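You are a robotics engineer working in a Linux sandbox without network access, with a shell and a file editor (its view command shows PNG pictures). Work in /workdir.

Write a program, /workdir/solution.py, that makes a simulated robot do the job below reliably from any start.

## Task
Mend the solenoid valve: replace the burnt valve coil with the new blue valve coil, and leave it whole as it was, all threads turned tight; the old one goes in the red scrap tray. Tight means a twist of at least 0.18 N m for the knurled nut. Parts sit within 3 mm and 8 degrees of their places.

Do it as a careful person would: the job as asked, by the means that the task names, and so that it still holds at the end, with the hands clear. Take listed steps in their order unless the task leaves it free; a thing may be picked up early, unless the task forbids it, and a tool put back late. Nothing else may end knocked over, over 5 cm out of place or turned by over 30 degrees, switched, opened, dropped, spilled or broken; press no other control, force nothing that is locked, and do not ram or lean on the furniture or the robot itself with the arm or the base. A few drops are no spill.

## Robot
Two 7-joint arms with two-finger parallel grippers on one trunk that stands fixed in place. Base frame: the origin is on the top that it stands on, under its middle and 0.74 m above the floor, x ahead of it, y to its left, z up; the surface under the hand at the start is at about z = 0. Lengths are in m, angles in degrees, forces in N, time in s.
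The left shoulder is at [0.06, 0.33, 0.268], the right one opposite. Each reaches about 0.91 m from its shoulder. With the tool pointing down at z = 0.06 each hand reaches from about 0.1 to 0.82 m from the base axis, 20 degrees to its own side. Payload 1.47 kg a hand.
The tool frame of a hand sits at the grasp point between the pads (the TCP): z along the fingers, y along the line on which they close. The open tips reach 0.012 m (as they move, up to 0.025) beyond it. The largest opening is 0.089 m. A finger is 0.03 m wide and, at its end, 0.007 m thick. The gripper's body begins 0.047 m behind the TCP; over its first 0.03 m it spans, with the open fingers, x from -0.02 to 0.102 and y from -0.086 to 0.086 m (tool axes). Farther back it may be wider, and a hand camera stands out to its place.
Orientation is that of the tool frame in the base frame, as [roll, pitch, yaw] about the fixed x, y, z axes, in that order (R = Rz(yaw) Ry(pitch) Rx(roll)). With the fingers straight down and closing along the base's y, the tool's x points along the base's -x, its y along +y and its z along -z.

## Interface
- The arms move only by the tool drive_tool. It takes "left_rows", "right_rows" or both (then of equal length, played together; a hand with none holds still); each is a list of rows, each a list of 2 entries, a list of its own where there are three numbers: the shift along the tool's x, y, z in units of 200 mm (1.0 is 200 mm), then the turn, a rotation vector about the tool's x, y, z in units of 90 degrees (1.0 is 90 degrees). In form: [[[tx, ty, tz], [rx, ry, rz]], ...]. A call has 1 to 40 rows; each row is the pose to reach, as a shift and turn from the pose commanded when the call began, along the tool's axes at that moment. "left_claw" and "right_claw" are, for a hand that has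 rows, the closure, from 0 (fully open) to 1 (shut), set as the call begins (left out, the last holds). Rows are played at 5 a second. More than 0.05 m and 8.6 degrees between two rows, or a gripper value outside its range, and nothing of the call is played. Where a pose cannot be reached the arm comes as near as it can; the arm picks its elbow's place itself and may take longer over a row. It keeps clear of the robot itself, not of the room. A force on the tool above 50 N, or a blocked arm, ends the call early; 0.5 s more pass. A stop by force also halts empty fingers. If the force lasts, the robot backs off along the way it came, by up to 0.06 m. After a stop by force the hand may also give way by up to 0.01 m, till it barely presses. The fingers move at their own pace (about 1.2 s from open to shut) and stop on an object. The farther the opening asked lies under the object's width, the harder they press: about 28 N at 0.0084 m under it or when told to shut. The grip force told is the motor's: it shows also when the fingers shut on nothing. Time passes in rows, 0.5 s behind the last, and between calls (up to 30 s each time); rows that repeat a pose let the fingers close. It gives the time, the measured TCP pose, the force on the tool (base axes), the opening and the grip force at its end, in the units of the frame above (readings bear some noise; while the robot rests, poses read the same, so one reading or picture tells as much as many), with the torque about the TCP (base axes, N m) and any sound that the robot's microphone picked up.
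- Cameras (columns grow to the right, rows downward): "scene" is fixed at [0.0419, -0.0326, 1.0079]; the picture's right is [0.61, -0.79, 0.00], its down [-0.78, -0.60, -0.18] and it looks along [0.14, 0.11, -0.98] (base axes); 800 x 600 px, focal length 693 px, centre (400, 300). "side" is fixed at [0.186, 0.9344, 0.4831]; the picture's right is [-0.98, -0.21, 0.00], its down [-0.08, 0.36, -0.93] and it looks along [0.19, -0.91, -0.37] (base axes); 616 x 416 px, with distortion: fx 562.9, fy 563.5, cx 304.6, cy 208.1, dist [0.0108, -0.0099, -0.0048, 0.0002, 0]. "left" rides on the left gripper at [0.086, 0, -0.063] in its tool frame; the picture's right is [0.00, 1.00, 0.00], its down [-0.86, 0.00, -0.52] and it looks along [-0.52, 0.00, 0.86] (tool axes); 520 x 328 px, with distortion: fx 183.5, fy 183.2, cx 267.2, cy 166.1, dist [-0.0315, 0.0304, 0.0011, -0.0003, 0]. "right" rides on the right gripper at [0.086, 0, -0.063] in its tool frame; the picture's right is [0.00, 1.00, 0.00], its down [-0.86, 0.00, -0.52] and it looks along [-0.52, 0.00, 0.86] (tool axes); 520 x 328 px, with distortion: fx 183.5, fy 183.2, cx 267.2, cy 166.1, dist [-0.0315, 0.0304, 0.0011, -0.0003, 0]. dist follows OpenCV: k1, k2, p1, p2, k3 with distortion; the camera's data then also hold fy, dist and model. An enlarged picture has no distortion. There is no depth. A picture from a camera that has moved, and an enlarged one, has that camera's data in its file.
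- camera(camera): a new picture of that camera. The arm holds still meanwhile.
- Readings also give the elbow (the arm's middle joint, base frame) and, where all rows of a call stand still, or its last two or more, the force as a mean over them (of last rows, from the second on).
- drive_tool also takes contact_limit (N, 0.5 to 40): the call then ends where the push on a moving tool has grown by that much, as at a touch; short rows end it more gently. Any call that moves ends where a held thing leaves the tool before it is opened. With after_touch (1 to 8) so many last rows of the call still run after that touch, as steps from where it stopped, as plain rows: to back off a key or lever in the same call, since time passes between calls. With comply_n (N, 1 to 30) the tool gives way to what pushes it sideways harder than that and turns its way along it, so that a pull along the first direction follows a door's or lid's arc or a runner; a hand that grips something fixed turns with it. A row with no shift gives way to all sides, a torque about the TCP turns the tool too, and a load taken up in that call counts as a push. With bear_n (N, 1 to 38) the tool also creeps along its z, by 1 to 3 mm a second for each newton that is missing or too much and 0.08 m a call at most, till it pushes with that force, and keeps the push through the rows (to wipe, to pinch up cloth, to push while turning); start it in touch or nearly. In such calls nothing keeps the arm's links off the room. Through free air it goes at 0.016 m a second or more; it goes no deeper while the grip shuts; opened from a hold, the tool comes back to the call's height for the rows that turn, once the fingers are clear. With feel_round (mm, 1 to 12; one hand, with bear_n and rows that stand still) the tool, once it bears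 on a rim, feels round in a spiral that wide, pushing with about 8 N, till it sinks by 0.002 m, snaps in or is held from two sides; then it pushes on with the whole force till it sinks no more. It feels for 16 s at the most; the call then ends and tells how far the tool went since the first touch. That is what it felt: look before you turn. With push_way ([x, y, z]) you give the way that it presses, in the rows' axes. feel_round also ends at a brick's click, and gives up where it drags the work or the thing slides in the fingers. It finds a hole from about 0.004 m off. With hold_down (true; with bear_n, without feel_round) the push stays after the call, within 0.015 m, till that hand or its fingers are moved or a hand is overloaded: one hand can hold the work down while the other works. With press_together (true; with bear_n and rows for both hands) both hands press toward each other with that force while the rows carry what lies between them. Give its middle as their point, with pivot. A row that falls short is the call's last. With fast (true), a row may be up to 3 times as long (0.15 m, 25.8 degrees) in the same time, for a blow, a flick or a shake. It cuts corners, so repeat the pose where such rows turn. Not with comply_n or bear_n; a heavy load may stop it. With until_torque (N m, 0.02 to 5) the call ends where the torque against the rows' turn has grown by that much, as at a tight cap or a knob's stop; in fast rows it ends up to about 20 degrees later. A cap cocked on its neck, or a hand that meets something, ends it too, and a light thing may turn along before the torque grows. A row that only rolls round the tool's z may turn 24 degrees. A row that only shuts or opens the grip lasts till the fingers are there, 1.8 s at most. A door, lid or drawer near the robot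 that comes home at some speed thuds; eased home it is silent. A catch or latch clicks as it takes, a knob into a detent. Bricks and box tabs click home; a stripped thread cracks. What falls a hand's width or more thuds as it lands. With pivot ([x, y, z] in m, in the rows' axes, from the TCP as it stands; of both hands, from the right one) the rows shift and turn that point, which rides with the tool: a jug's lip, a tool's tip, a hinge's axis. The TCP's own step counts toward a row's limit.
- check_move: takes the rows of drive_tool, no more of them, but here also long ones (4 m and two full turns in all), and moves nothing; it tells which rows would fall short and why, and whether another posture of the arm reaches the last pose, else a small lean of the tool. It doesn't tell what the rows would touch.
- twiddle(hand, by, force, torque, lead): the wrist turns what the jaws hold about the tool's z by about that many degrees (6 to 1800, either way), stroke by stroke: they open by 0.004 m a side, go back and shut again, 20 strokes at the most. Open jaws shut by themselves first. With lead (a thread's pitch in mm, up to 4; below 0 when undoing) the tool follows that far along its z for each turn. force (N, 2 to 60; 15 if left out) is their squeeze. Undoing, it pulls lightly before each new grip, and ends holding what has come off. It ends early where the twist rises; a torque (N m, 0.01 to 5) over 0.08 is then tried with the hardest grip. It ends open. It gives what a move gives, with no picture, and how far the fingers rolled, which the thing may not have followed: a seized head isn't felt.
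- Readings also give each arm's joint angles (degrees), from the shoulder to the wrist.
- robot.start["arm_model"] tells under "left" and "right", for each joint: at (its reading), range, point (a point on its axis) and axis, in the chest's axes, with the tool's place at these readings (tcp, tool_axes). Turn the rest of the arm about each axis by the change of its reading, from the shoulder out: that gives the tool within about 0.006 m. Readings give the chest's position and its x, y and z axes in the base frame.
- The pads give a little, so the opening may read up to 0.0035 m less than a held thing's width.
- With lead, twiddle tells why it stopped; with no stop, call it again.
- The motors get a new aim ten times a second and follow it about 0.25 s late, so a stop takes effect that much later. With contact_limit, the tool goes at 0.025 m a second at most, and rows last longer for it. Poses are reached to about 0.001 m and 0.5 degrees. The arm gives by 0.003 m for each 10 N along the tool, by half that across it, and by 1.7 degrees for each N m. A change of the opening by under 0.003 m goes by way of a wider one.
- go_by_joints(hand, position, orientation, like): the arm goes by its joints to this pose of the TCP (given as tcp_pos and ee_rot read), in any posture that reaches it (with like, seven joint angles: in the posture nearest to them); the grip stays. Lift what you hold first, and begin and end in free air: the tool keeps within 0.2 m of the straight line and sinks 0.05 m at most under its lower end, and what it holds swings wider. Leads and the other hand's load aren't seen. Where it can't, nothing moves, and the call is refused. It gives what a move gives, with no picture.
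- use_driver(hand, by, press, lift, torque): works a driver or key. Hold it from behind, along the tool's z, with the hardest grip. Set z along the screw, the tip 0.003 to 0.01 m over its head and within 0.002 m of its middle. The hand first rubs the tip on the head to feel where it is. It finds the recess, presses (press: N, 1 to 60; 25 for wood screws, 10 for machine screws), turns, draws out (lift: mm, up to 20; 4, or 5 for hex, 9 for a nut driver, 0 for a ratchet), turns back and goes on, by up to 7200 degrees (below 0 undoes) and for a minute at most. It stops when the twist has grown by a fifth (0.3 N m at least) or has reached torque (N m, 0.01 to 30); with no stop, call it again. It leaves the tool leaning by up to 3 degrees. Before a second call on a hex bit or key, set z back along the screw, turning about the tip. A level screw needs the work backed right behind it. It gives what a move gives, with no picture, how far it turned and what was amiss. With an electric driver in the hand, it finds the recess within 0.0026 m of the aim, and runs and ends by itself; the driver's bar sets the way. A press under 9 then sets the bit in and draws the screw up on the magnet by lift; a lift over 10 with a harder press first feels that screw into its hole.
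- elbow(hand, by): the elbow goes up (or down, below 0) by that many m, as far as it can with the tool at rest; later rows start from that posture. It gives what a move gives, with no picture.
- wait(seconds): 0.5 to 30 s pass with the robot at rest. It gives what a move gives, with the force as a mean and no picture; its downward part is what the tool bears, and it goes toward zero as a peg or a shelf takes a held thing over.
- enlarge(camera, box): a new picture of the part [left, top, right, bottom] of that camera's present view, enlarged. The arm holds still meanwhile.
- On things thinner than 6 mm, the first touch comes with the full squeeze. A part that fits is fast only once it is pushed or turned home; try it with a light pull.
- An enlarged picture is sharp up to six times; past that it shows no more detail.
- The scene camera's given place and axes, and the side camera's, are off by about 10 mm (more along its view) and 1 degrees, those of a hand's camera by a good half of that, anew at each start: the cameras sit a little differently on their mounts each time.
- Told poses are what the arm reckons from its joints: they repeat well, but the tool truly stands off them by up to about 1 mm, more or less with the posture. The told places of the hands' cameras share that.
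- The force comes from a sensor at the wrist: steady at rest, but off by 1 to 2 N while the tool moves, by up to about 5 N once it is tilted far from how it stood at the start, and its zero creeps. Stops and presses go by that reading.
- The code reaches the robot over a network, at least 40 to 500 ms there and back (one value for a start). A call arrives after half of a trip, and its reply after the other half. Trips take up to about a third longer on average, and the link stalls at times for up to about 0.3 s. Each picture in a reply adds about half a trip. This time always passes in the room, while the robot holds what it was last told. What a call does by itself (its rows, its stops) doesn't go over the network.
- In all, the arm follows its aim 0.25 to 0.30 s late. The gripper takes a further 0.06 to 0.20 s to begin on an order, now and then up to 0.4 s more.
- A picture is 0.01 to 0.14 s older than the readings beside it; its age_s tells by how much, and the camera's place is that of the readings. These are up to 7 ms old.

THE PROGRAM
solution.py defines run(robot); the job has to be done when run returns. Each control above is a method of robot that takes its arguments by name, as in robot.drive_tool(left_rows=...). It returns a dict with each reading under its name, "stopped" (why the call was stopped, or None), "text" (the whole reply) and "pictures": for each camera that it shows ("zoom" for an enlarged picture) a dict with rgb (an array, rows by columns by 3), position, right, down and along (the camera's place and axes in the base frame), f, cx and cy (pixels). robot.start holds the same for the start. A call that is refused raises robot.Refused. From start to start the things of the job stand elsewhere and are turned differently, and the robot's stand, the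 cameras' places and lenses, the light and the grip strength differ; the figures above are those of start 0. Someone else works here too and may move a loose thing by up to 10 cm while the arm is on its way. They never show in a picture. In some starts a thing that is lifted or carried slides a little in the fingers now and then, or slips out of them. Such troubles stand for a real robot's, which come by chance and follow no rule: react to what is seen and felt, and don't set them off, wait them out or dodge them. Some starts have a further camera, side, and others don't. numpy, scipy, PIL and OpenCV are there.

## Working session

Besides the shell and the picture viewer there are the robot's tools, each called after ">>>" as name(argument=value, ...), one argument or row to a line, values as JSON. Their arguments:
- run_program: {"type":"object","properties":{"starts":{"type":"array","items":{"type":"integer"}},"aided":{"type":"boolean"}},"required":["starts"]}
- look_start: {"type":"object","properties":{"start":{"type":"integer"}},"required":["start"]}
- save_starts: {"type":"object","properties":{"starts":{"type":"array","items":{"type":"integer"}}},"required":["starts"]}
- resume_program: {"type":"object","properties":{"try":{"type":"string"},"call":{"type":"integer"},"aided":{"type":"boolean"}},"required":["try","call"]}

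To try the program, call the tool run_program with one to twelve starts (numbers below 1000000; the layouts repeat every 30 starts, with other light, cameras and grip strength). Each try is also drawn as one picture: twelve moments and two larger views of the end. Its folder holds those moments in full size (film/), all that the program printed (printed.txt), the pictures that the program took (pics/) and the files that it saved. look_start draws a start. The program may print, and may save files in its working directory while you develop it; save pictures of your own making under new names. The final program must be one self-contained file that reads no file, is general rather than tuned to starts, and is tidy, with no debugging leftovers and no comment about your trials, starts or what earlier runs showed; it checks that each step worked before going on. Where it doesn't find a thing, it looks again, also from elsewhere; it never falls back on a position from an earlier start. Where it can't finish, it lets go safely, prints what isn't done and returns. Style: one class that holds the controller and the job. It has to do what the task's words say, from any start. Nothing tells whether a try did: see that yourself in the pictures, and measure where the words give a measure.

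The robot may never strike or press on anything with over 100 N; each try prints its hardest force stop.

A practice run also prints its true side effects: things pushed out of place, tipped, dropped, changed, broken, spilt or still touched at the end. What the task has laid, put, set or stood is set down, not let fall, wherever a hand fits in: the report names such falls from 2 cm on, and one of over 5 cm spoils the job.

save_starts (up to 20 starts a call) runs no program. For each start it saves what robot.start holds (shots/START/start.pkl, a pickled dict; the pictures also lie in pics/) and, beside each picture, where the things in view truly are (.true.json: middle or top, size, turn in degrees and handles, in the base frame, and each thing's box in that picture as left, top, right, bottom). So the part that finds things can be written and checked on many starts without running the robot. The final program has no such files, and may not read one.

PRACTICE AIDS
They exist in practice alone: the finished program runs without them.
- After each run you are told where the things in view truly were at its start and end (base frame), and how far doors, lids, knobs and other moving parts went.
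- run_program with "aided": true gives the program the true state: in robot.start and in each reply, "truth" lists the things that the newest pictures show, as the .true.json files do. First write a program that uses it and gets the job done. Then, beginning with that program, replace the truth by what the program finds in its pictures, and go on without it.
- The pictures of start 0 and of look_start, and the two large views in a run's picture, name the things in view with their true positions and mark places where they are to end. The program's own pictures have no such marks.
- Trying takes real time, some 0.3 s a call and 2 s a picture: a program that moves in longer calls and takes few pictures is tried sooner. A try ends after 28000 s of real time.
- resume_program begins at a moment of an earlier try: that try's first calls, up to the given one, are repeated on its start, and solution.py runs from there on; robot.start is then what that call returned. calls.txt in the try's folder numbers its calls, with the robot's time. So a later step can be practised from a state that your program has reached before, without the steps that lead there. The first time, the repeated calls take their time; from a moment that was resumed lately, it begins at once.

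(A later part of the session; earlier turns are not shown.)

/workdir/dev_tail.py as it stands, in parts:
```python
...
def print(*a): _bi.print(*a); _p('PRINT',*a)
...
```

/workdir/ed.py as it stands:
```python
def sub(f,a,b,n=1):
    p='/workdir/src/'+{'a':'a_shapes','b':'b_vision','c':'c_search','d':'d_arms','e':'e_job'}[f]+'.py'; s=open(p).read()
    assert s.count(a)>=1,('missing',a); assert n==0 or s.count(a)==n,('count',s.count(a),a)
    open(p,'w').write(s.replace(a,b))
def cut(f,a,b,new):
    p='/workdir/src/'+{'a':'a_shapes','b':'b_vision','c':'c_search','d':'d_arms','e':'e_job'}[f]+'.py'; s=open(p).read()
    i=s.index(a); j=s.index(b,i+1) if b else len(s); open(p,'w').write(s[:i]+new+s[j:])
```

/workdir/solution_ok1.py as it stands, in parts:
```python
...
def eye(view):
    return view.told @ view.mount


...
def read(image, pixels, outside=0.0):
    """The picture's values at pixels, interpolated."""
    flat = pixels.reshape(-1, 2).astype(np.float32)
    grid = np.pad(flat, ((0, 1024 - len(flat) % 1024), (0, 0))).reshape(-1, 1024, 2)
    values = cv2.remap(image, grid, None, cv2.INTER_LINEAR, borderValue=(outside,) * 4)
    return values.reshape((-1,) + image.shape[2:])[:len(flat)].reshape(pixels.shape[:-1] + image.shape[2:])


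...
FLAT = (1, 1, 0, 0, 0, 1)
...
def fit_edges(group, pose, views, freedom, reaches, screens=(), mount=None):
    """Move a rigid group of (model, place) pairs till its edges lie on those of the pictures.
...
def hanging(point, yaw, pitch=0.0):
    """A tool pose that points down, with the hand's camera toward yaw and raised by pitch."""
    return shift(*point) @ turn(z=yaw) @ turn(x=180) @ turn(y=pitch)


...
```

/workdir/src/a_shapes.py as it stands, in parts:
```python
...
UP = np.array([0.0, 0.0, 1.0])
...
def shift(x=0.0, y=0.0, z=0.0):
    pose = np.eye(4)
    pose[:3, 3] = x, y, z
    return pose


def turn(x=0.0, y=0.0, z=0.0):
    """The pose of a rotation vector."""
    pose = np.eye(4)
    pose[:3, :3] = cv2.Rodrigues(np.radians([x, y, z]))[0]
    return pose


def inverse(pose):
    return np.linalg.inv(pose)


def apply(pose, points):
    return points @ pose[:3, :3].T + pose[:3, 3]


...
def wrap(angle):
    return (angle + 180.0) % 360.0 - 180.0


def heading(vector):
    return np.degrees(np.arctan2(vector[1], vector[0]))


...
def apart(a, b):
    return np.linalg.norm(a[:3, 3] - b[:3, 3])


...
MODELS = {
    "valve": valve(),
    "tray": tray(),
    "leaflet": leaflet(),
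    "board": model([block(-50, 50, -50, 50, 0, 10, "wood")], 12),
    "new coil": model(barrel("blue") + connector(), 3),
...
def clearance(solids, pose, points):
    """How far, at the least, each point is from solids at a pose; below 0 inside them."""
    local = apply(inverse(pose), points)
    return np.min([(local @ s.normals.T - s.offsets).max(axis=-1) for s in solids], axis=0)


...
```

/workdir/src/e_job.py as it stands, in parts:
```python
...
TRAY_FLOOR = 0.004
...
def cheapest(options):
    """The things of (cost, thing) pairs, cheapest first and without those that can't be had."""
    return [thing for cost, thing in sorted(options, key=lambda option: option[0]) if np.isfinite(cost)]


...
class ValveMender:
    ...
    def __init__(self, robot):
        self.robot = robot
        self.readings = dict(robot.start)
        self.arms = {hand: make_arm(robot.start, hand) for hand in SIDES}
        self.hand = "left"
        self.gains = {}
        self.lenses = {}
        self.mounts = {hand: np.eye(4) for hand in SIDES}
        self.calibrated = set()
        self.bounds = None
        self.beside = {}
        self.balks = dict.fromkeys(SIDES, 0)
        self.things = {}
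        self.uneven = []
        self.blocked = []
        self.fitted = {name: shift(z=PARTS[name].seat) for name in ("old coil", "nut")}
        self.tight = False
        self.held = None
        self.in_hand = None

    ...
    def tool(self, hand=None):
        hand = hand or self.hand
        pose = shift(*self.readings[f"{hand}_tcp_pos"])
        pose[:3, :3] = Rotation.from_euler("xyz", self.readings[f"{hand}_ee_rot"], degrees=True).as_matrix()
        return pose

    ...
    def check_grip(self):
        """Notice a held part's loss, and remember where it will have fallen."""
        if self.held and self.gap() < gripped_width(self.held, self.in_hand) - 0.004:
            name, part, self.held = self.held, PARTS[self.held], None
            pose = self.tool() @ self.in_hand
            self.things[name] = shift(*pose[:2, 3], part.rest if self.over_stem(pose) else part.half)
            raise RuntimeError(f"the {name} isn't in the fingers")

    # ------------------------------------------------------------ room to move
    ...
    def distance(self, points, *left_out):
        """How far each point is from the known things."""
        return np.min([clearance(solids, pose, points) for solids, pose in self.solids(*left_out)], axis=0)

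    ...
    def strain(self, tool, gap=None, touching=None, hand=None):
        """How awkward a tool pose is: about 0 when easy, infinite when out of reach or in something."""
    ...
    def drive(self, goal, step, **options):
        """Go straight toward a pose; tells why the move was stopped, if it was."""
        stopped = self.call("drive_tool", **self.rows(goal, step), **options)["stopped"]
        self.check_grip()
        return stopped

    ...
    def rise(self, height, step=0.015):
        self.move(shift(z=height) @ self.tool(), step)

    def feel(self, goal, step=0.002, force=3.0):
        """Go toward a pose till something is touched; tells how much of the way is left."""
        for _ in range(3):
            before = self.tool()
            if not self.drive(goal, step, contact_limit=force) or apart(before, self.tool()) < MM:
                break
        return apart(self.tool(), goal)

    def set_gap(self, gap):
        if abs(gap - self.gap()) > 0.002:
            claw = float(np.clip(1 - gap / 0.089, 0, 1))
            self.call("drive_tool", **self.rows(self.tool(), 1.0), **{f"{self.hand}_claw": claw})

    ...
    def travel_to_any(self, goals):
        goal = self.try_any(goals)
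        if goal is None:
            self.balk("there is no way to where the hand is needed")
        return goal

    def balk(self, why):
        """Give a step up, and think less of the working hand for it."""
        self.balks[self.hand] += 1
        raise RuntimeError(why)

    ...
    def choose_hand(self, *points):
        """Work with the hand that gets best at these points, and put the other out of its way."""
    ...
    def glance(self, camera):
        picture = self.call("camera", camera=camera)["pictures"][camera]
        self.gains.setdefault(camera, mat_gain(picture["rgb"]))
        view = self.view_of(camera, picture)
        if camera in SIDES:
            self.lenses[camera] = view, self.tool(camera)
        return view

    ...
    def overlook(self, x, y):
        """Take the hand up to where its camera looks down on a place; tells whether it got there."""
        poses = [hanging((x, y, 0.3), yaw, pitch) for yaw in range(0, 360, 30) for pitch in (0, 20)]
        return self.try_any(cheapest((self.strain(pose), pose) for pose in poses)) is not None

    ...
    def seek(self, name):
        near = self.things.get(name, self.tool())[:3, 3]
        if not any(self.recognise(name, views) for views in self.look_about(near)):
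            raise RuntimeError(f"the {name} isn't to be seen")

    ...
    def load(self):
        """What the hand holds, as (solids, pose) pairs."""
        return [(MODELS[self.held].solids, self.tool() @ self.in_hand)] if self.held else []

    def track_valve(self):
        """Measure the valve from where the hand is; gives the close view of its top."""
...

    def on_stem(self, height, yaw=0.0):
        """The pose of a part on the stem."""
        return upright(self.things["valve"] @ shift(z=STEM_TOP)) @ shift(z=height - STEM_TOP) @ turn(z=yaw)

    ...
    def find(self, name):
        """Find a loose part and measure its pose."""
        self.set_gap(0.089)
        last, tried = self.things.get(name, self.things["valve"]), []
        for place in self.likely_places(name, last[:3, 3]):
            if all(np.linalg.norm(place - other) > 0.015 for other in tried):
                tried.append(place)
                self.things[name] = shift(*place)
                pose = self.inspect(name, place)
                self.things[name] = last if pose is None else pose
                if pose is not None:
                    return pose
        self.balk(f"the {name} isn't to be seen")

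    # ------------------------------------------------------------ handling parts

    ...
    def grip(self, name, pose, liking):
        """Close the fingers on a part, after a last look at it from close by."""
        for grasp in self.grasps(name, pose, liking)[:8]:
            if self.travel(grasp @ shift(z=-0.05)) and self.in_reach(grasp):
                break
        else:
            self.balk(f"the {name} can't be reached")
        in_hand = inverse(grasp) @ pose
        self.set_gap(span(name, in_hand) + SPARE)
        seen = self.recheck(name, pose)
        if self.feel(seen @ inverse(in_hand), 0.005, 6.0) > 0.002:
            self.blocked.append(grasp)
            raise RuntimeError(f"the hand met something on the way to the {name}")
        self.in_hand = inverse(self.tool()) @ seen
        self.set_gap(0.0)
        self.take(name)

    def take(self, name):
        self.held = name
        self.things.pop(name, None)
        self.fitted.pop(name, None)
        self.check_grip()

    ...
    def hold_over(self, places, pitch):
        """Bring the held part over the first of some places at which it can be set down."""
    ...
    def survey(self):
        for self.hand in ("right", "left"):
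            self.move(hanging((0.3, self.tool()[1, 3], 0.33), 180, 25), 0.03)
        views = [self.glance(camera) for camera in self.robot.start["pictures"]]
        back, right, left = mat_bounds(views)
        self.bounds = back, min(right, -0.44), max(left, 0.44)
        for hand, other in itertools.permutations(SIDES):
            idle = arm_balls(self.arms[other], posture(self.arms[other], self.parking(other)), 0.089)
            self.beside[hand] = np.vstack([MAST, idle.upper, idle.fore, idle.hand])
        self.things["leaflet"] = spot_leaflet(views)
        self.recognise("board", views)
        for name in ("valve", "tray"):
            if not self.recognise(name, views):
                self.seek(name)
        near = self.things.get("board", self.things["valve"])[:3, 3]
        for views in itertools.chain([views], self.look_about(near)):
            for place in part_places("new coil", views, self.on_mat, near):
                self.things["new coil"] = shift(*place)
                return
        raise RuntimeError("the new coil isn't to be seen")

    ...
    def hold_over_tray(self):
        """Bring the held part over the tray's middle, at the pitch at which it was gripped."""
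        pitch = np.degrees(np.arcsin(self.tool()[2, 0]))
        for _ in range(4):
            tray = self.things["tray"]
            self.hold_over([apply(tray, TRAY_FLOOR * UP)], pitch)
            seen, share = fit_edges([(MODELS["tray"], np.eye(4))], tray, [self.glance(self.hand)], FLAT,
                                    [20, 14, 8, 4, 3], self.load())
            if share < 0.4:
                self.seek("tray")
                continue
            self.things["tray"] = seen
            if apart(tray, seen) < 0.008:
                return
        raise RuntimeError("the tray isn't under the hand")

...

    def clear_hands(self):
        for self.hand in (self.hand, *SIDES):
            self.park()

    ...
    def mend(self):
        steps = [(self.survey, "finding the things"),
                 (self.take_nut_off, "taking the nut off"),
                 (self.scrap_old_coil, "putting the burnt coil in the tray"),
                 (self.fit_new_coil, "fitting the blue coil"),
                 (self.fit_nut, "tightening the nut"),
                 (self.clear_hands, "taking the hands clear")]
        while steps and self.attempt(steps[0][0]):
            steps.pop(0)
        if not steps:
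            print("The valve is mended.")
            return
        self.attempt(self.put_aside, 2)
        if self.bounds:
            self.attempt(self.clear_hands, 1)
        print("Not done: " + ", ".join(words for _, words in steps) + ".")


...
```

View /workdir/pics/m.png

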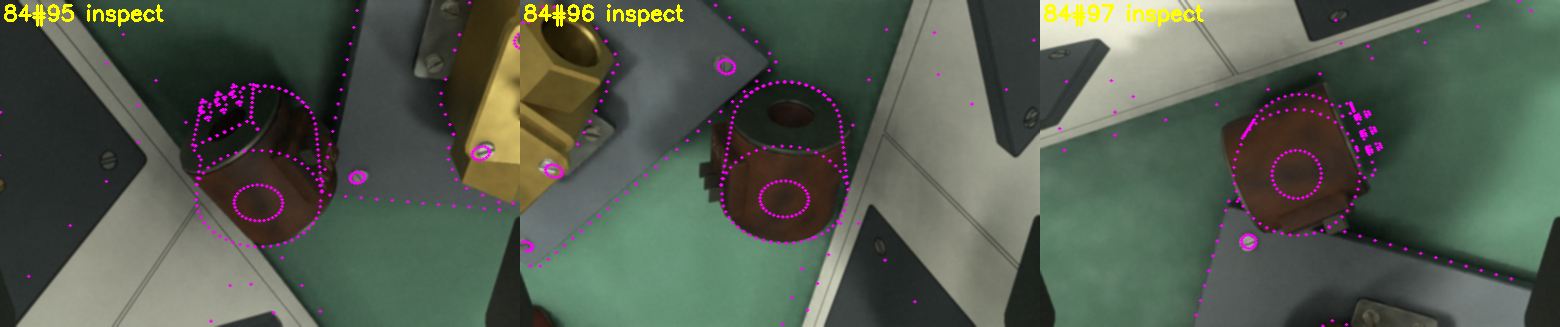

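```bash
cd /workdir && grep -h "fit_edges tray" runs/025_*/out.txt runs/018_*/out.txt | sed 's/ *~ fit_edges tray//' | cut -c1-80; python3 - <<'E'
from ed import *
sub('e','''        self.tight = False
        self.held = None
''','''        self.tray_home = None
        self.fallen = False
        self.valve_slid = False
        self.tight = False
        self.held = None
''')
sub('e','''            raise RuntimeError(f"the {name} isn't in the fingers")
''','''            self.fallen = True
            raise RuntimeError(f"the {name} isn't in the fingers")
''')
sub('e','''    def on_stem(self, height, yaw=0.0):''','''    def track_tray(self):
        """Measure the tray from where the hand is; tells whether it is where it was thought to be."""
        before = self.things["tray"]
        seen, share = fit_edges([(MODELS["tray"], np.eye(4))], before, [self.glance(self.hand)], FLAT,
                                [20, 14, 8, 4, 3], self.load())
        if share < 0.45:
            self.seek("tray")
            return False
        self.things["tray"] = seen
        return apart(before, seen) < 0.008

    def look_at_tray(self):
        self.overlook(*self.things["tray"][:2, 3])
        if not self.track_tray():
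            self.track_tray()

    def on_stem(self, height, yaw=0.0):''')
sub('e','''                if pose is not None:
                    return pose
''','''                if pose is not None:
                    if self.fallen and apart(pose, self.things["tray"]) < 0.2:
                        self.look_at_tray()
                    return pose
''')
cut('e','''            tray = self.things["tray"]
            self.hold_over([apply(tray''','''        raise RuntimeError("the tray isn't under the hand")''','''            self.hold_over([apply(self.things["tray"], TRAY_FLOOR * UP)], pitch)
            if self.track_tray():
                return
''')
sub('e','''        else:
            self.balk(f"the {name} can't be reached")
''','''        else:
            self.make_room(name, pose)
            self.balk(f"the {name} can't be reached")
''')
sub('e','''    def take(self, name):''','''    def slide(self, name, holds, gap, goal):
        """Grip a thing at one of some tool poses, given in its own frame, and slide it over the mat to a pose."""
        pose, above = self.things[name], shift(z=0.05)
        self.set_gap(gap)
        self.travel_to_any(cheapest((self.strain(pose @ hold) + self.strain(above @ goal @ hold), above @ pose @ hold)
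                                    for hold in holds))
        if self.feel(inverse(above) @ self.tool(), 0.005, 6.0) > 0.002:
            self.balk(f"the hand met something on the way to the {name}")
        self.set_gap(0.0)
        self.drive(goal @ inverse(pose) @ self.tool(), 0.004, contact_limit=25.0)
        self.things[name] = goal
        self.set_gap(gap)
        self.rise(0.05)

    def make_room(self, name, pose):
        """Where a part is hemmed in between the valve and the leaflet, slide the valve a little way off, once."""
        valve, leaflet = self.things["valve"], self.things["leaflet"]
        hemmed = apart(valve, pose) < 0.14 and clearance(MODELS["leaflet"].solids, leaflet, pose[:3, 3]) < 0.05
        goals = [shift(*(leaflet @ turn(z=aside))[:3, 1] * -0.032) @ valve for aside in (0, -30, 30)]
        goals = [goal for goal in goals
                 if self.distance(apply(goal, MODELS["valve"].edges.point), "valve", name, *self.fitted).min() > 0.003]
        if hemmed and goals and not self.valve_slid:
            self.valve_slid = True
            holds = [hanging(0.085 * UP, side + yaw) for side in (-90, 90) for yaw in (-15, 0, 15)]
            self.slide("valve", holds, 0.06, goals[0])
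            self.track_valve()

    def take(self, name):''')
sub('e','''        near = self.things.get("board", self.things["valve"])[:3, 3]
''','''        self.tray_home = self.things["tray"]
        near = self.things.get("board", self.things["valve"])[:3, 3]
''')
sub('e','''    def clear_hands(self):''','''    def straighten_tray(self):
        """If a part has fallen, see whether it knocked the tray away, and slide that back."""
        if not self.fallen:
            return
        self.choose_hand((*self.things["tray"][:2, 3], 0.07))
        holds = [turn(z=wall) @ hanging((0, 0.063, 0.036), yaw) for wall in range(0, 360, 90) for yaw in (0, 180)]
        for _ in range(3):
            self.look_at_tray()
            tray = self.things["tray"]
            twist = wrap(4 * heading((inverse(self.tray_home) @ tray)[:3, 0])) / 4
            if apart(tray, self.tray_home) < 0.035 and abs(twist) < 22:
                return
            goal = shift(*(self.tray_home - tray)[:3, 3]) @ tray @ turn(z=-twist)
            self.slide("tray", holds, 0.026, goal)
            self.things["old coil"] = goal @ inverse(tray) @ self.things["old coil"]
        raise RuntimeError("the tray doesn't go back to its place")

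    def clear_hands(self):''')
sub('e','''                 (self.clear_hands, "taking''','''                 (self.straighten_tray, "seeing to the tray's place"),
                 (self.clear_hands, "taking''')
E
for s in 66 84; do grep -B6 "TEST DROP" runs/025_start$s/out.txt | grep -E "wait|pic"| cut -c1-60; grep wait runs/025_start$s/calls.txt | head -4; done; grep -h "= survey" runs/02*/out.txt runs/01[78]*/out.txt | wc -l; python3 - <<'E'
import glob,re,numpy as np
E=[]
for f in sorted(glob.glob('/workdir/runs/02*/out.txt')+glob.glob('/workdir/runs/01[78]*/out.txt')):
    s=open(f).read(); m=re.search(r"'tray': '<(\S+) (\S+) \S+ y(\S+)",s); t=re.search(r'spot tray.*TRUE (\[.*?\]) y(\S+)',s)
    if m and t: E.append((round(np.hypot(float(m[1])-eval(t[1])[0],float(m[2])-eval(t[1])[1])),round((float(m[3])-float(t[2])+45)%90-45)))
print(sorted(E))
E
```

```text
 (<213.0 -57.4 0.0 y-159.9 l0.0>,0.9362) TRUE [214, -57, 15] y-70 t0
 (<214.2 -57.6 0.0 y-160.1 l0.0>,0.7581) TRUE [214, -57, 15] y-70 t0
 (<237.1 -96.6 0.0 y-6.7 l0.0>,0.3137) TRUE [232, -136, 15] y-96 t0
 (<232.6 -136.7 0.0 y-96.6 l0.0>,1) TRUE [232, -136, 15] y-96 t0
 (<237.7 -49.4 0.0 y173.7 l0.0>,0.3261) TRUE [233, -96, 15] y-96 t0
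 (<232.5 -94.1 0.0 y173.7 l0.0>,0.9333) TRUE [233, -96, 15] y-96 t0
 (<299.7 -169.7 0.0 y12.0 l0.0>,1) TRUE [300, -168, 15] y-78 t0
 (<321.8 -255.2 0.0 y-12.1 l0.0>,1) TRUE [323, -255, 15] y-102 t0
 (<322.2 -255.7 0.0 y-12.0 l0.0>,0.9362) TRUE [323, -255, 15] y-102 t0
 (<296.6 -82.4 0.0 y-23.9 l0.0>,0.2712) TRUE [268, -147, 15] y-114 t0
 (<267.3 -147.0 0.0 y156.2 l0.0>,0.7826) TRUE [268, -147, 15] y-114 t0
 (<273.0 -110.0 0.0 y12.2 l0.0>,0.8095) TRUE [272, -109, 15] y-78 t0
 (<247.0 -214.3 0.0 y16.1 l0.0>,0.7121) TRUE [246, -215, 15] y-74 t0
 (<247.1 -214.9 0.0 y16.5 l0.0>,0.7692) TRUE [246, -215, 15] y-74 t0
 (<281.8 -132.0 0.0 y-7.3 l0.0>,1) TRUE [283, -131, 15] y-97 t0
 (<230.2 -44.5 0.0 y-172.7 l0.0>,0.8889) TRUE [232, -45, 15] y-83 t0
 (<230.0 -44.2 0.0 y-172.7 l0.0>,0.9565) TRUE [232, -45, 15] y-83 t0
 (<252.2 -23.4 0.0 y-5.5 l0.0>,0.8261) TRUE [255, -24, 15] y-95 t0
 (<252.4 -23.2 0.0 y-5.1 l0.0>,0.8913) TRUE [255, -24, 15] y-95 t0
 (<278.4 -91.2 0.0 y175.4 l0.0>,0.9792) TRUE [279, -90, 15] y-94 t0
 (<278.3 -91.3 0.0 y175.3 l0.0>,1) TRUE [279, -90, 15] y-94 t0
 (<254.4 -151.5 0.0 y21.7 l0.0>,0.7077) TRUE [253, -153, 15] y-68 t0
 (<224.4 -82.5 0.0 y175.4 l0.0>,0.9592) TRUE [225, -82, 15] y-94 t0
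 (<373.4 -182.4 0.0 y112.4 l0.0>,0.8696) TRUE [373, -182, 15] y-68 t0
 (<240.5 -118.0 0.0 y-84.4 l0.0>,0.84) TRUE [241, -117, 15] y-85 t0
 (<274.7 -147.3 0.0 y73.0 l0.0>,0.9778) TRUE [276, -147, 15] y-107 t0
 (<225.4 -52.0 0.0 y-163.4 l0.0>,0.9038) TRUE [225, -53, 15] y-73 t0
 (<225.4 -52.1 0.0 y-163.3 l0.0>,0.9412) TRUE [225, -53, 15] y-73 t0
      > wait l {'seconds': 2} t276 <332.9 160.1 149.7 y0.2 l
      pic 35 left
82 275.7 s wait
84 277.4 s wait
      > wait l {'seconds': 2} t279 <314.9 -45.7 149.9 y0.0 l
      pic 35 left
      > wait l {'seconds': 2} t348 <305.1 -89.3 149.9 y29.8 
      pic 45 left
82 278.6 s wait
84 280.4 s wait
118 348.2 s wait
120 350.1 s wait
42
[(1, 0), (1, 0), (2, -1), (2, 0), (2, 0), (2, 0), (2, 1), (3, 0), (3, 0), (3, 0), (3, 0), (4, -1), (4, 0), (4, 2), (5, 0), (5, 0), (5, 1), (5, 2), (5, 2), (6, 0), (6, 0), (6, 0), (7, -3), (7, 0), (7, 0), (7, 1), (8, 0), (8, 0), (9, 1), (10, -2), (11, -1), (11, 0), (11, 0), (11, 0), (12, -1), (12, 0), (12, 0), (12, 0), (12, 0), (14, 0), (17, 0), (17, 0)]
```

```bash
cd /workdir && ls && cat mk.sh && cat mkres.py && cat dev_tail.py && wc -l src/*.py
```

```text
base.py
col.py
d2.py
dev_tail.py
dims.py
dv.py
e1.py
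e2.py
e3.py
e4.py
e5.py
e6.py
e7.py
ed.py
fp.py
heldset.pkl
kin.py
lay.py
lg.sh
mk.sh
mkres.py
mkset.py
mos.py
mv.py
oldheld.pkl
p84.pkl
pics
res.py
runs
set
shots
solution.py
solution_ok1.py
src
src_bak1
src_bak2
src_bak3
start0
sv.py
t1.py
t10.py
t11.py
t12.py
t13.py
t14.py
t15.py
t16.py
t17.py
t18.py
t19.py
t2.py
t20.py
t21.py
t22.py
t23.py
t24.py
t25.py
t26.py
t27.py
t28.py
t29.py
t3.py
t4.py
t5.py
t6.py
t7.py
t8.py
t9.py
tab.py
vl.py
vw.py
#!/bin/sh
# mk.sh dev [extra.py] | final
cd /workdir; cat src/[a-x]_*.py > solution.py
[ "$1" = dev ] && cat dev_tail.py $2 >> solution.py
python3 -m pyflakes solution.py 2>/dev/null | head; python3 -c "import ast;ast.parse(open('solution.py').read())"; wc -l solution.py
# mkres.py RUN picindex hand : writes res.py, a dev tail that restores the program's state for resume_program
import pickle,sys,base64,numpy as np
r,i,h=sys.argv[1],int(sys.argv[2]),sys.argv[3]
l=pickle.load(open(f'runs/{r}/log.pkl','rb'))[i]; st=pickle.load(open(f'shots/{int(r.split("start")[1])%30}/start.pkl','rb'))
d=dict(start={k:st[k] for k in('arm_model','chest position')},**{k:l[k] for k in('things','fitted','held','in_hand','bounds','mounts')},hand=h)
open('res.py','w').write(f'''
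import base64 as _b64
_S=_pk.loads(_b64.b64decode({base64.b64encode(pickle.dumps(d))!r}))
def run(robot):
    R=_R(robot); R.start={{**_S.pop('start'),**robot.start}}; R.job=j=ValveMender(R); vars(j).update(_S); j.calibrated={{j.hand}}
    for hand, other in itertools.permutations(SIDES):
        idle = arm_balls(j.arms[other], posture(j.arms[other], j.parking(other)), 0.089)
        j.beside[hand] = np.vstack([MAST, idle.upper, idle.fore, idle.hand])
    try:
        for c in('left','right','scene'): j.glance(c)
        print('OK',all(j.attempt(getattr(j,s),6) for s in {sys.argv[4:]!r}))
    except Exception: _p(_tb.format_exc()); _bi.print('CRASH',_tb.format_exc()[-300:])
    _pk.dump(_log,open('log.pkl','wb'))
''')


# ================================================================ DEV ONLY
import pickle as _pk, builtins as _bi, time as _tm, traceback as _tb
np.set_printoptions(precision=2,suppress=True,linewidth=200)
_f=open('out.txt','w'); _depth=[0]; _log=[]
def _p(*a): _bi.print('  '*_depth[0]+' '.join(str(x) for x in a),file=_f,flush=True)
def print(*a): _bi.print(*a); _p('PRINT',*a)
def _s(x):
    if isinstance(x,np.ndarray) and x.shape==(4,4):
        y=x if x[2,2]>-0.3 else x@turn(x=180)
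        return '<%.1f %.1f %.1f y%.1f l%.1f%s>'%(*x[:3,3]*1000,heading(upright(y)[:3,0]),lean(y),'' if y is x else 'v')
    if isinstance(x,np.ndarray) and x.size<8: return str((x*1000).round(1))
    if isinstance(x,(float,np.floating)): return '%.4g'%x
    if isinstance(x,(str,int,bool,np.bool_)) or x is None: return str(x)
    if isinstance(x,(tuple,list)): return '('+','.join(_s(y) for y in x[:3])+(',..%d'%len(x) if len(x)>3 else '')+')'
    return '.'
def _trace(n):
    g=getattr(ValveMender,n)
    def w(self,*a,**k):
        _p(n,*[_s(x) for x in a]); _depth[0]+=1
        try: r=g(self,*a,**k)
        finally: _depth[0]-=1
        ex=''
        if n in('track_held','grip'): ex='in_hand '+_s(self.in_hand)+' pitch %.1f'%pitch_of(self.in_hand)
        if n=='calibrate': ex='mount %s %s'%(self.mounts[self.hand][:3,3]*1000,rotation_vector(self.mounts[self.hand]))
        if n=='choose_hand': ex=self.hand
        if n=='survey': ex=str(np.array(self.bounds))+str({k:_s(v) for k,v in self.things.items()})
        if ex or _s(r) not in('None','.'): _p(' =',n,_s(r),ex)
        return r
    w.__name__=n; setattr(ValveMender,n,w)
for _n in [k for k,v in vars(ValveMender).items() if callable(v) and k[0]!='_' and k not in 'call tool gap angles check_grip solids room strain parking rows drive move rise set_gap passable swing view_of glance zoom on_mat valve_group valve_views load on_stem stroke_strain take in_reach travel travel_to_any circle look_about free_places pose_of force twist other fitting_cost elbow_room route try_any in_tray underside fitting_turns likely_places over_stem edge_away distance'.split()]: _trace(_n)
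def _tf(n):
    g=globals()[n]
    def w(*a,**k):
        _q[0]+=1
        try: r=g(*a,**k)
        finally: _q[0]-=1
        if not _q[0]:
            nm=a[0] if isinstance(a[0],str) else next((k for D in(MODELS,BARRELS) for k,v in D.items() if v is a[0][0][0]),'?')
            _p('~',n,nm,_s(r),_tr(nm))
        return r
    globals()[n]=w
_q=[0]; _T={}
_NM={'leaflet':'valve leaflet','tray':'red scrap tray','valve':'solenoid valve','board':'spares board','new coil':'blue valve coil','old coil':'burnt valve coil','nut':'knurled nut'}
def _tr(n):
    t=_T.get(_NM.get(n)); return 'TRUE %s y%.0f t%s'%([round(c*1000) for c in t['centre']],t['yaw'],t.get('tilt')) if t else ''
for _n in('fit_edges','fit_part','fit_held','find_connector','part_places','spot'): _tf(_n)
class _R:
    def __init__(s,r): s.r=r; s.start=r.start; s.Refused=r.Refused; s.job=None
    def __getattr__(s,n):
        def f(**k):
            j=s.job; h=j.hand
            try: r=getattr(s.r,n)(**k)
            except s.Refused as e: _p('REFUSED',n,str(e)[:150],k if n!='drive_tool' else ''); raise
            for t in r.get('truth') or []:
                if 'centre' in t: _T[t['name']]=t
            if n in('camera','enlarge'):
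                pic=list(r['pictures'].values())[0]
                _log.append(dict(pic=pic,cam=k['camera'],tag='/'.join(x.name for x in _tb.extract_stack()[-9:-3] if x.name not in('w','<listcomp>','<genexpr>','mend','attempt','run')),r={a:b for a,b in {**j.readings,**r}.items() if a.startswith(('left','right'))},T=dict(_T),things=dict(j.things),fitted=dict(j.fitted),held=j.held,in_hand=j.in_hand,bounds=j.bounds,mounts={a:b.copy() for a,b in j.mounts.items()}))
                _p('pic',len(_log)-1,k['camera'])
            elif n=='check_move':
                if 'short' in r['text']: _p('check',r['text'][:200])
            else:
                j.readings.update(r); a={x:(round(y,2) if isinstance(y,float) else y) for x,y in k.items() if not x.endswith('rows') and x not in('hand','position','orientation','like')}
                _p('>',n[:5],h[0],a or '','t%.0f'%r['time_s'],_s(j.tool()),'F',r[h+'_ft_force'],'Tz',r[h+'_torque'][2],'g%.1f'%(r[h+'_finger_gap']*1000),*(['q',[round(x) for x in r[h+'_joint angles']]] if n!='drive_tool' else []),*(['STOP',r['stopped'][:110]] if r['stopped'] else []),*([l for l in r['text'].split('\n') if not l.startswith(('left','right','chest','time_s','stopped'))]))
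            return r
        return f
def run(robot):
    R=_R(robot); R.job=j=ValveMender(R); t0=_tm.process_time()
    try: _main(j)
    except Exception: _p(_tb.format_exc()); _bi.print('CRASH',_tb.format_exc()[-300:])
    _p('cpu',_tm.process_time()-t0); _pk.dump(_log,open('log.pkl','wb'))
def _main(j): j.mend()
  248 src/a_shapes.py
  180 src/b_vision.py
  230 src/c_search.py
   89 src/d_arms.py
  930 src/e_job.py
 1677 total
```

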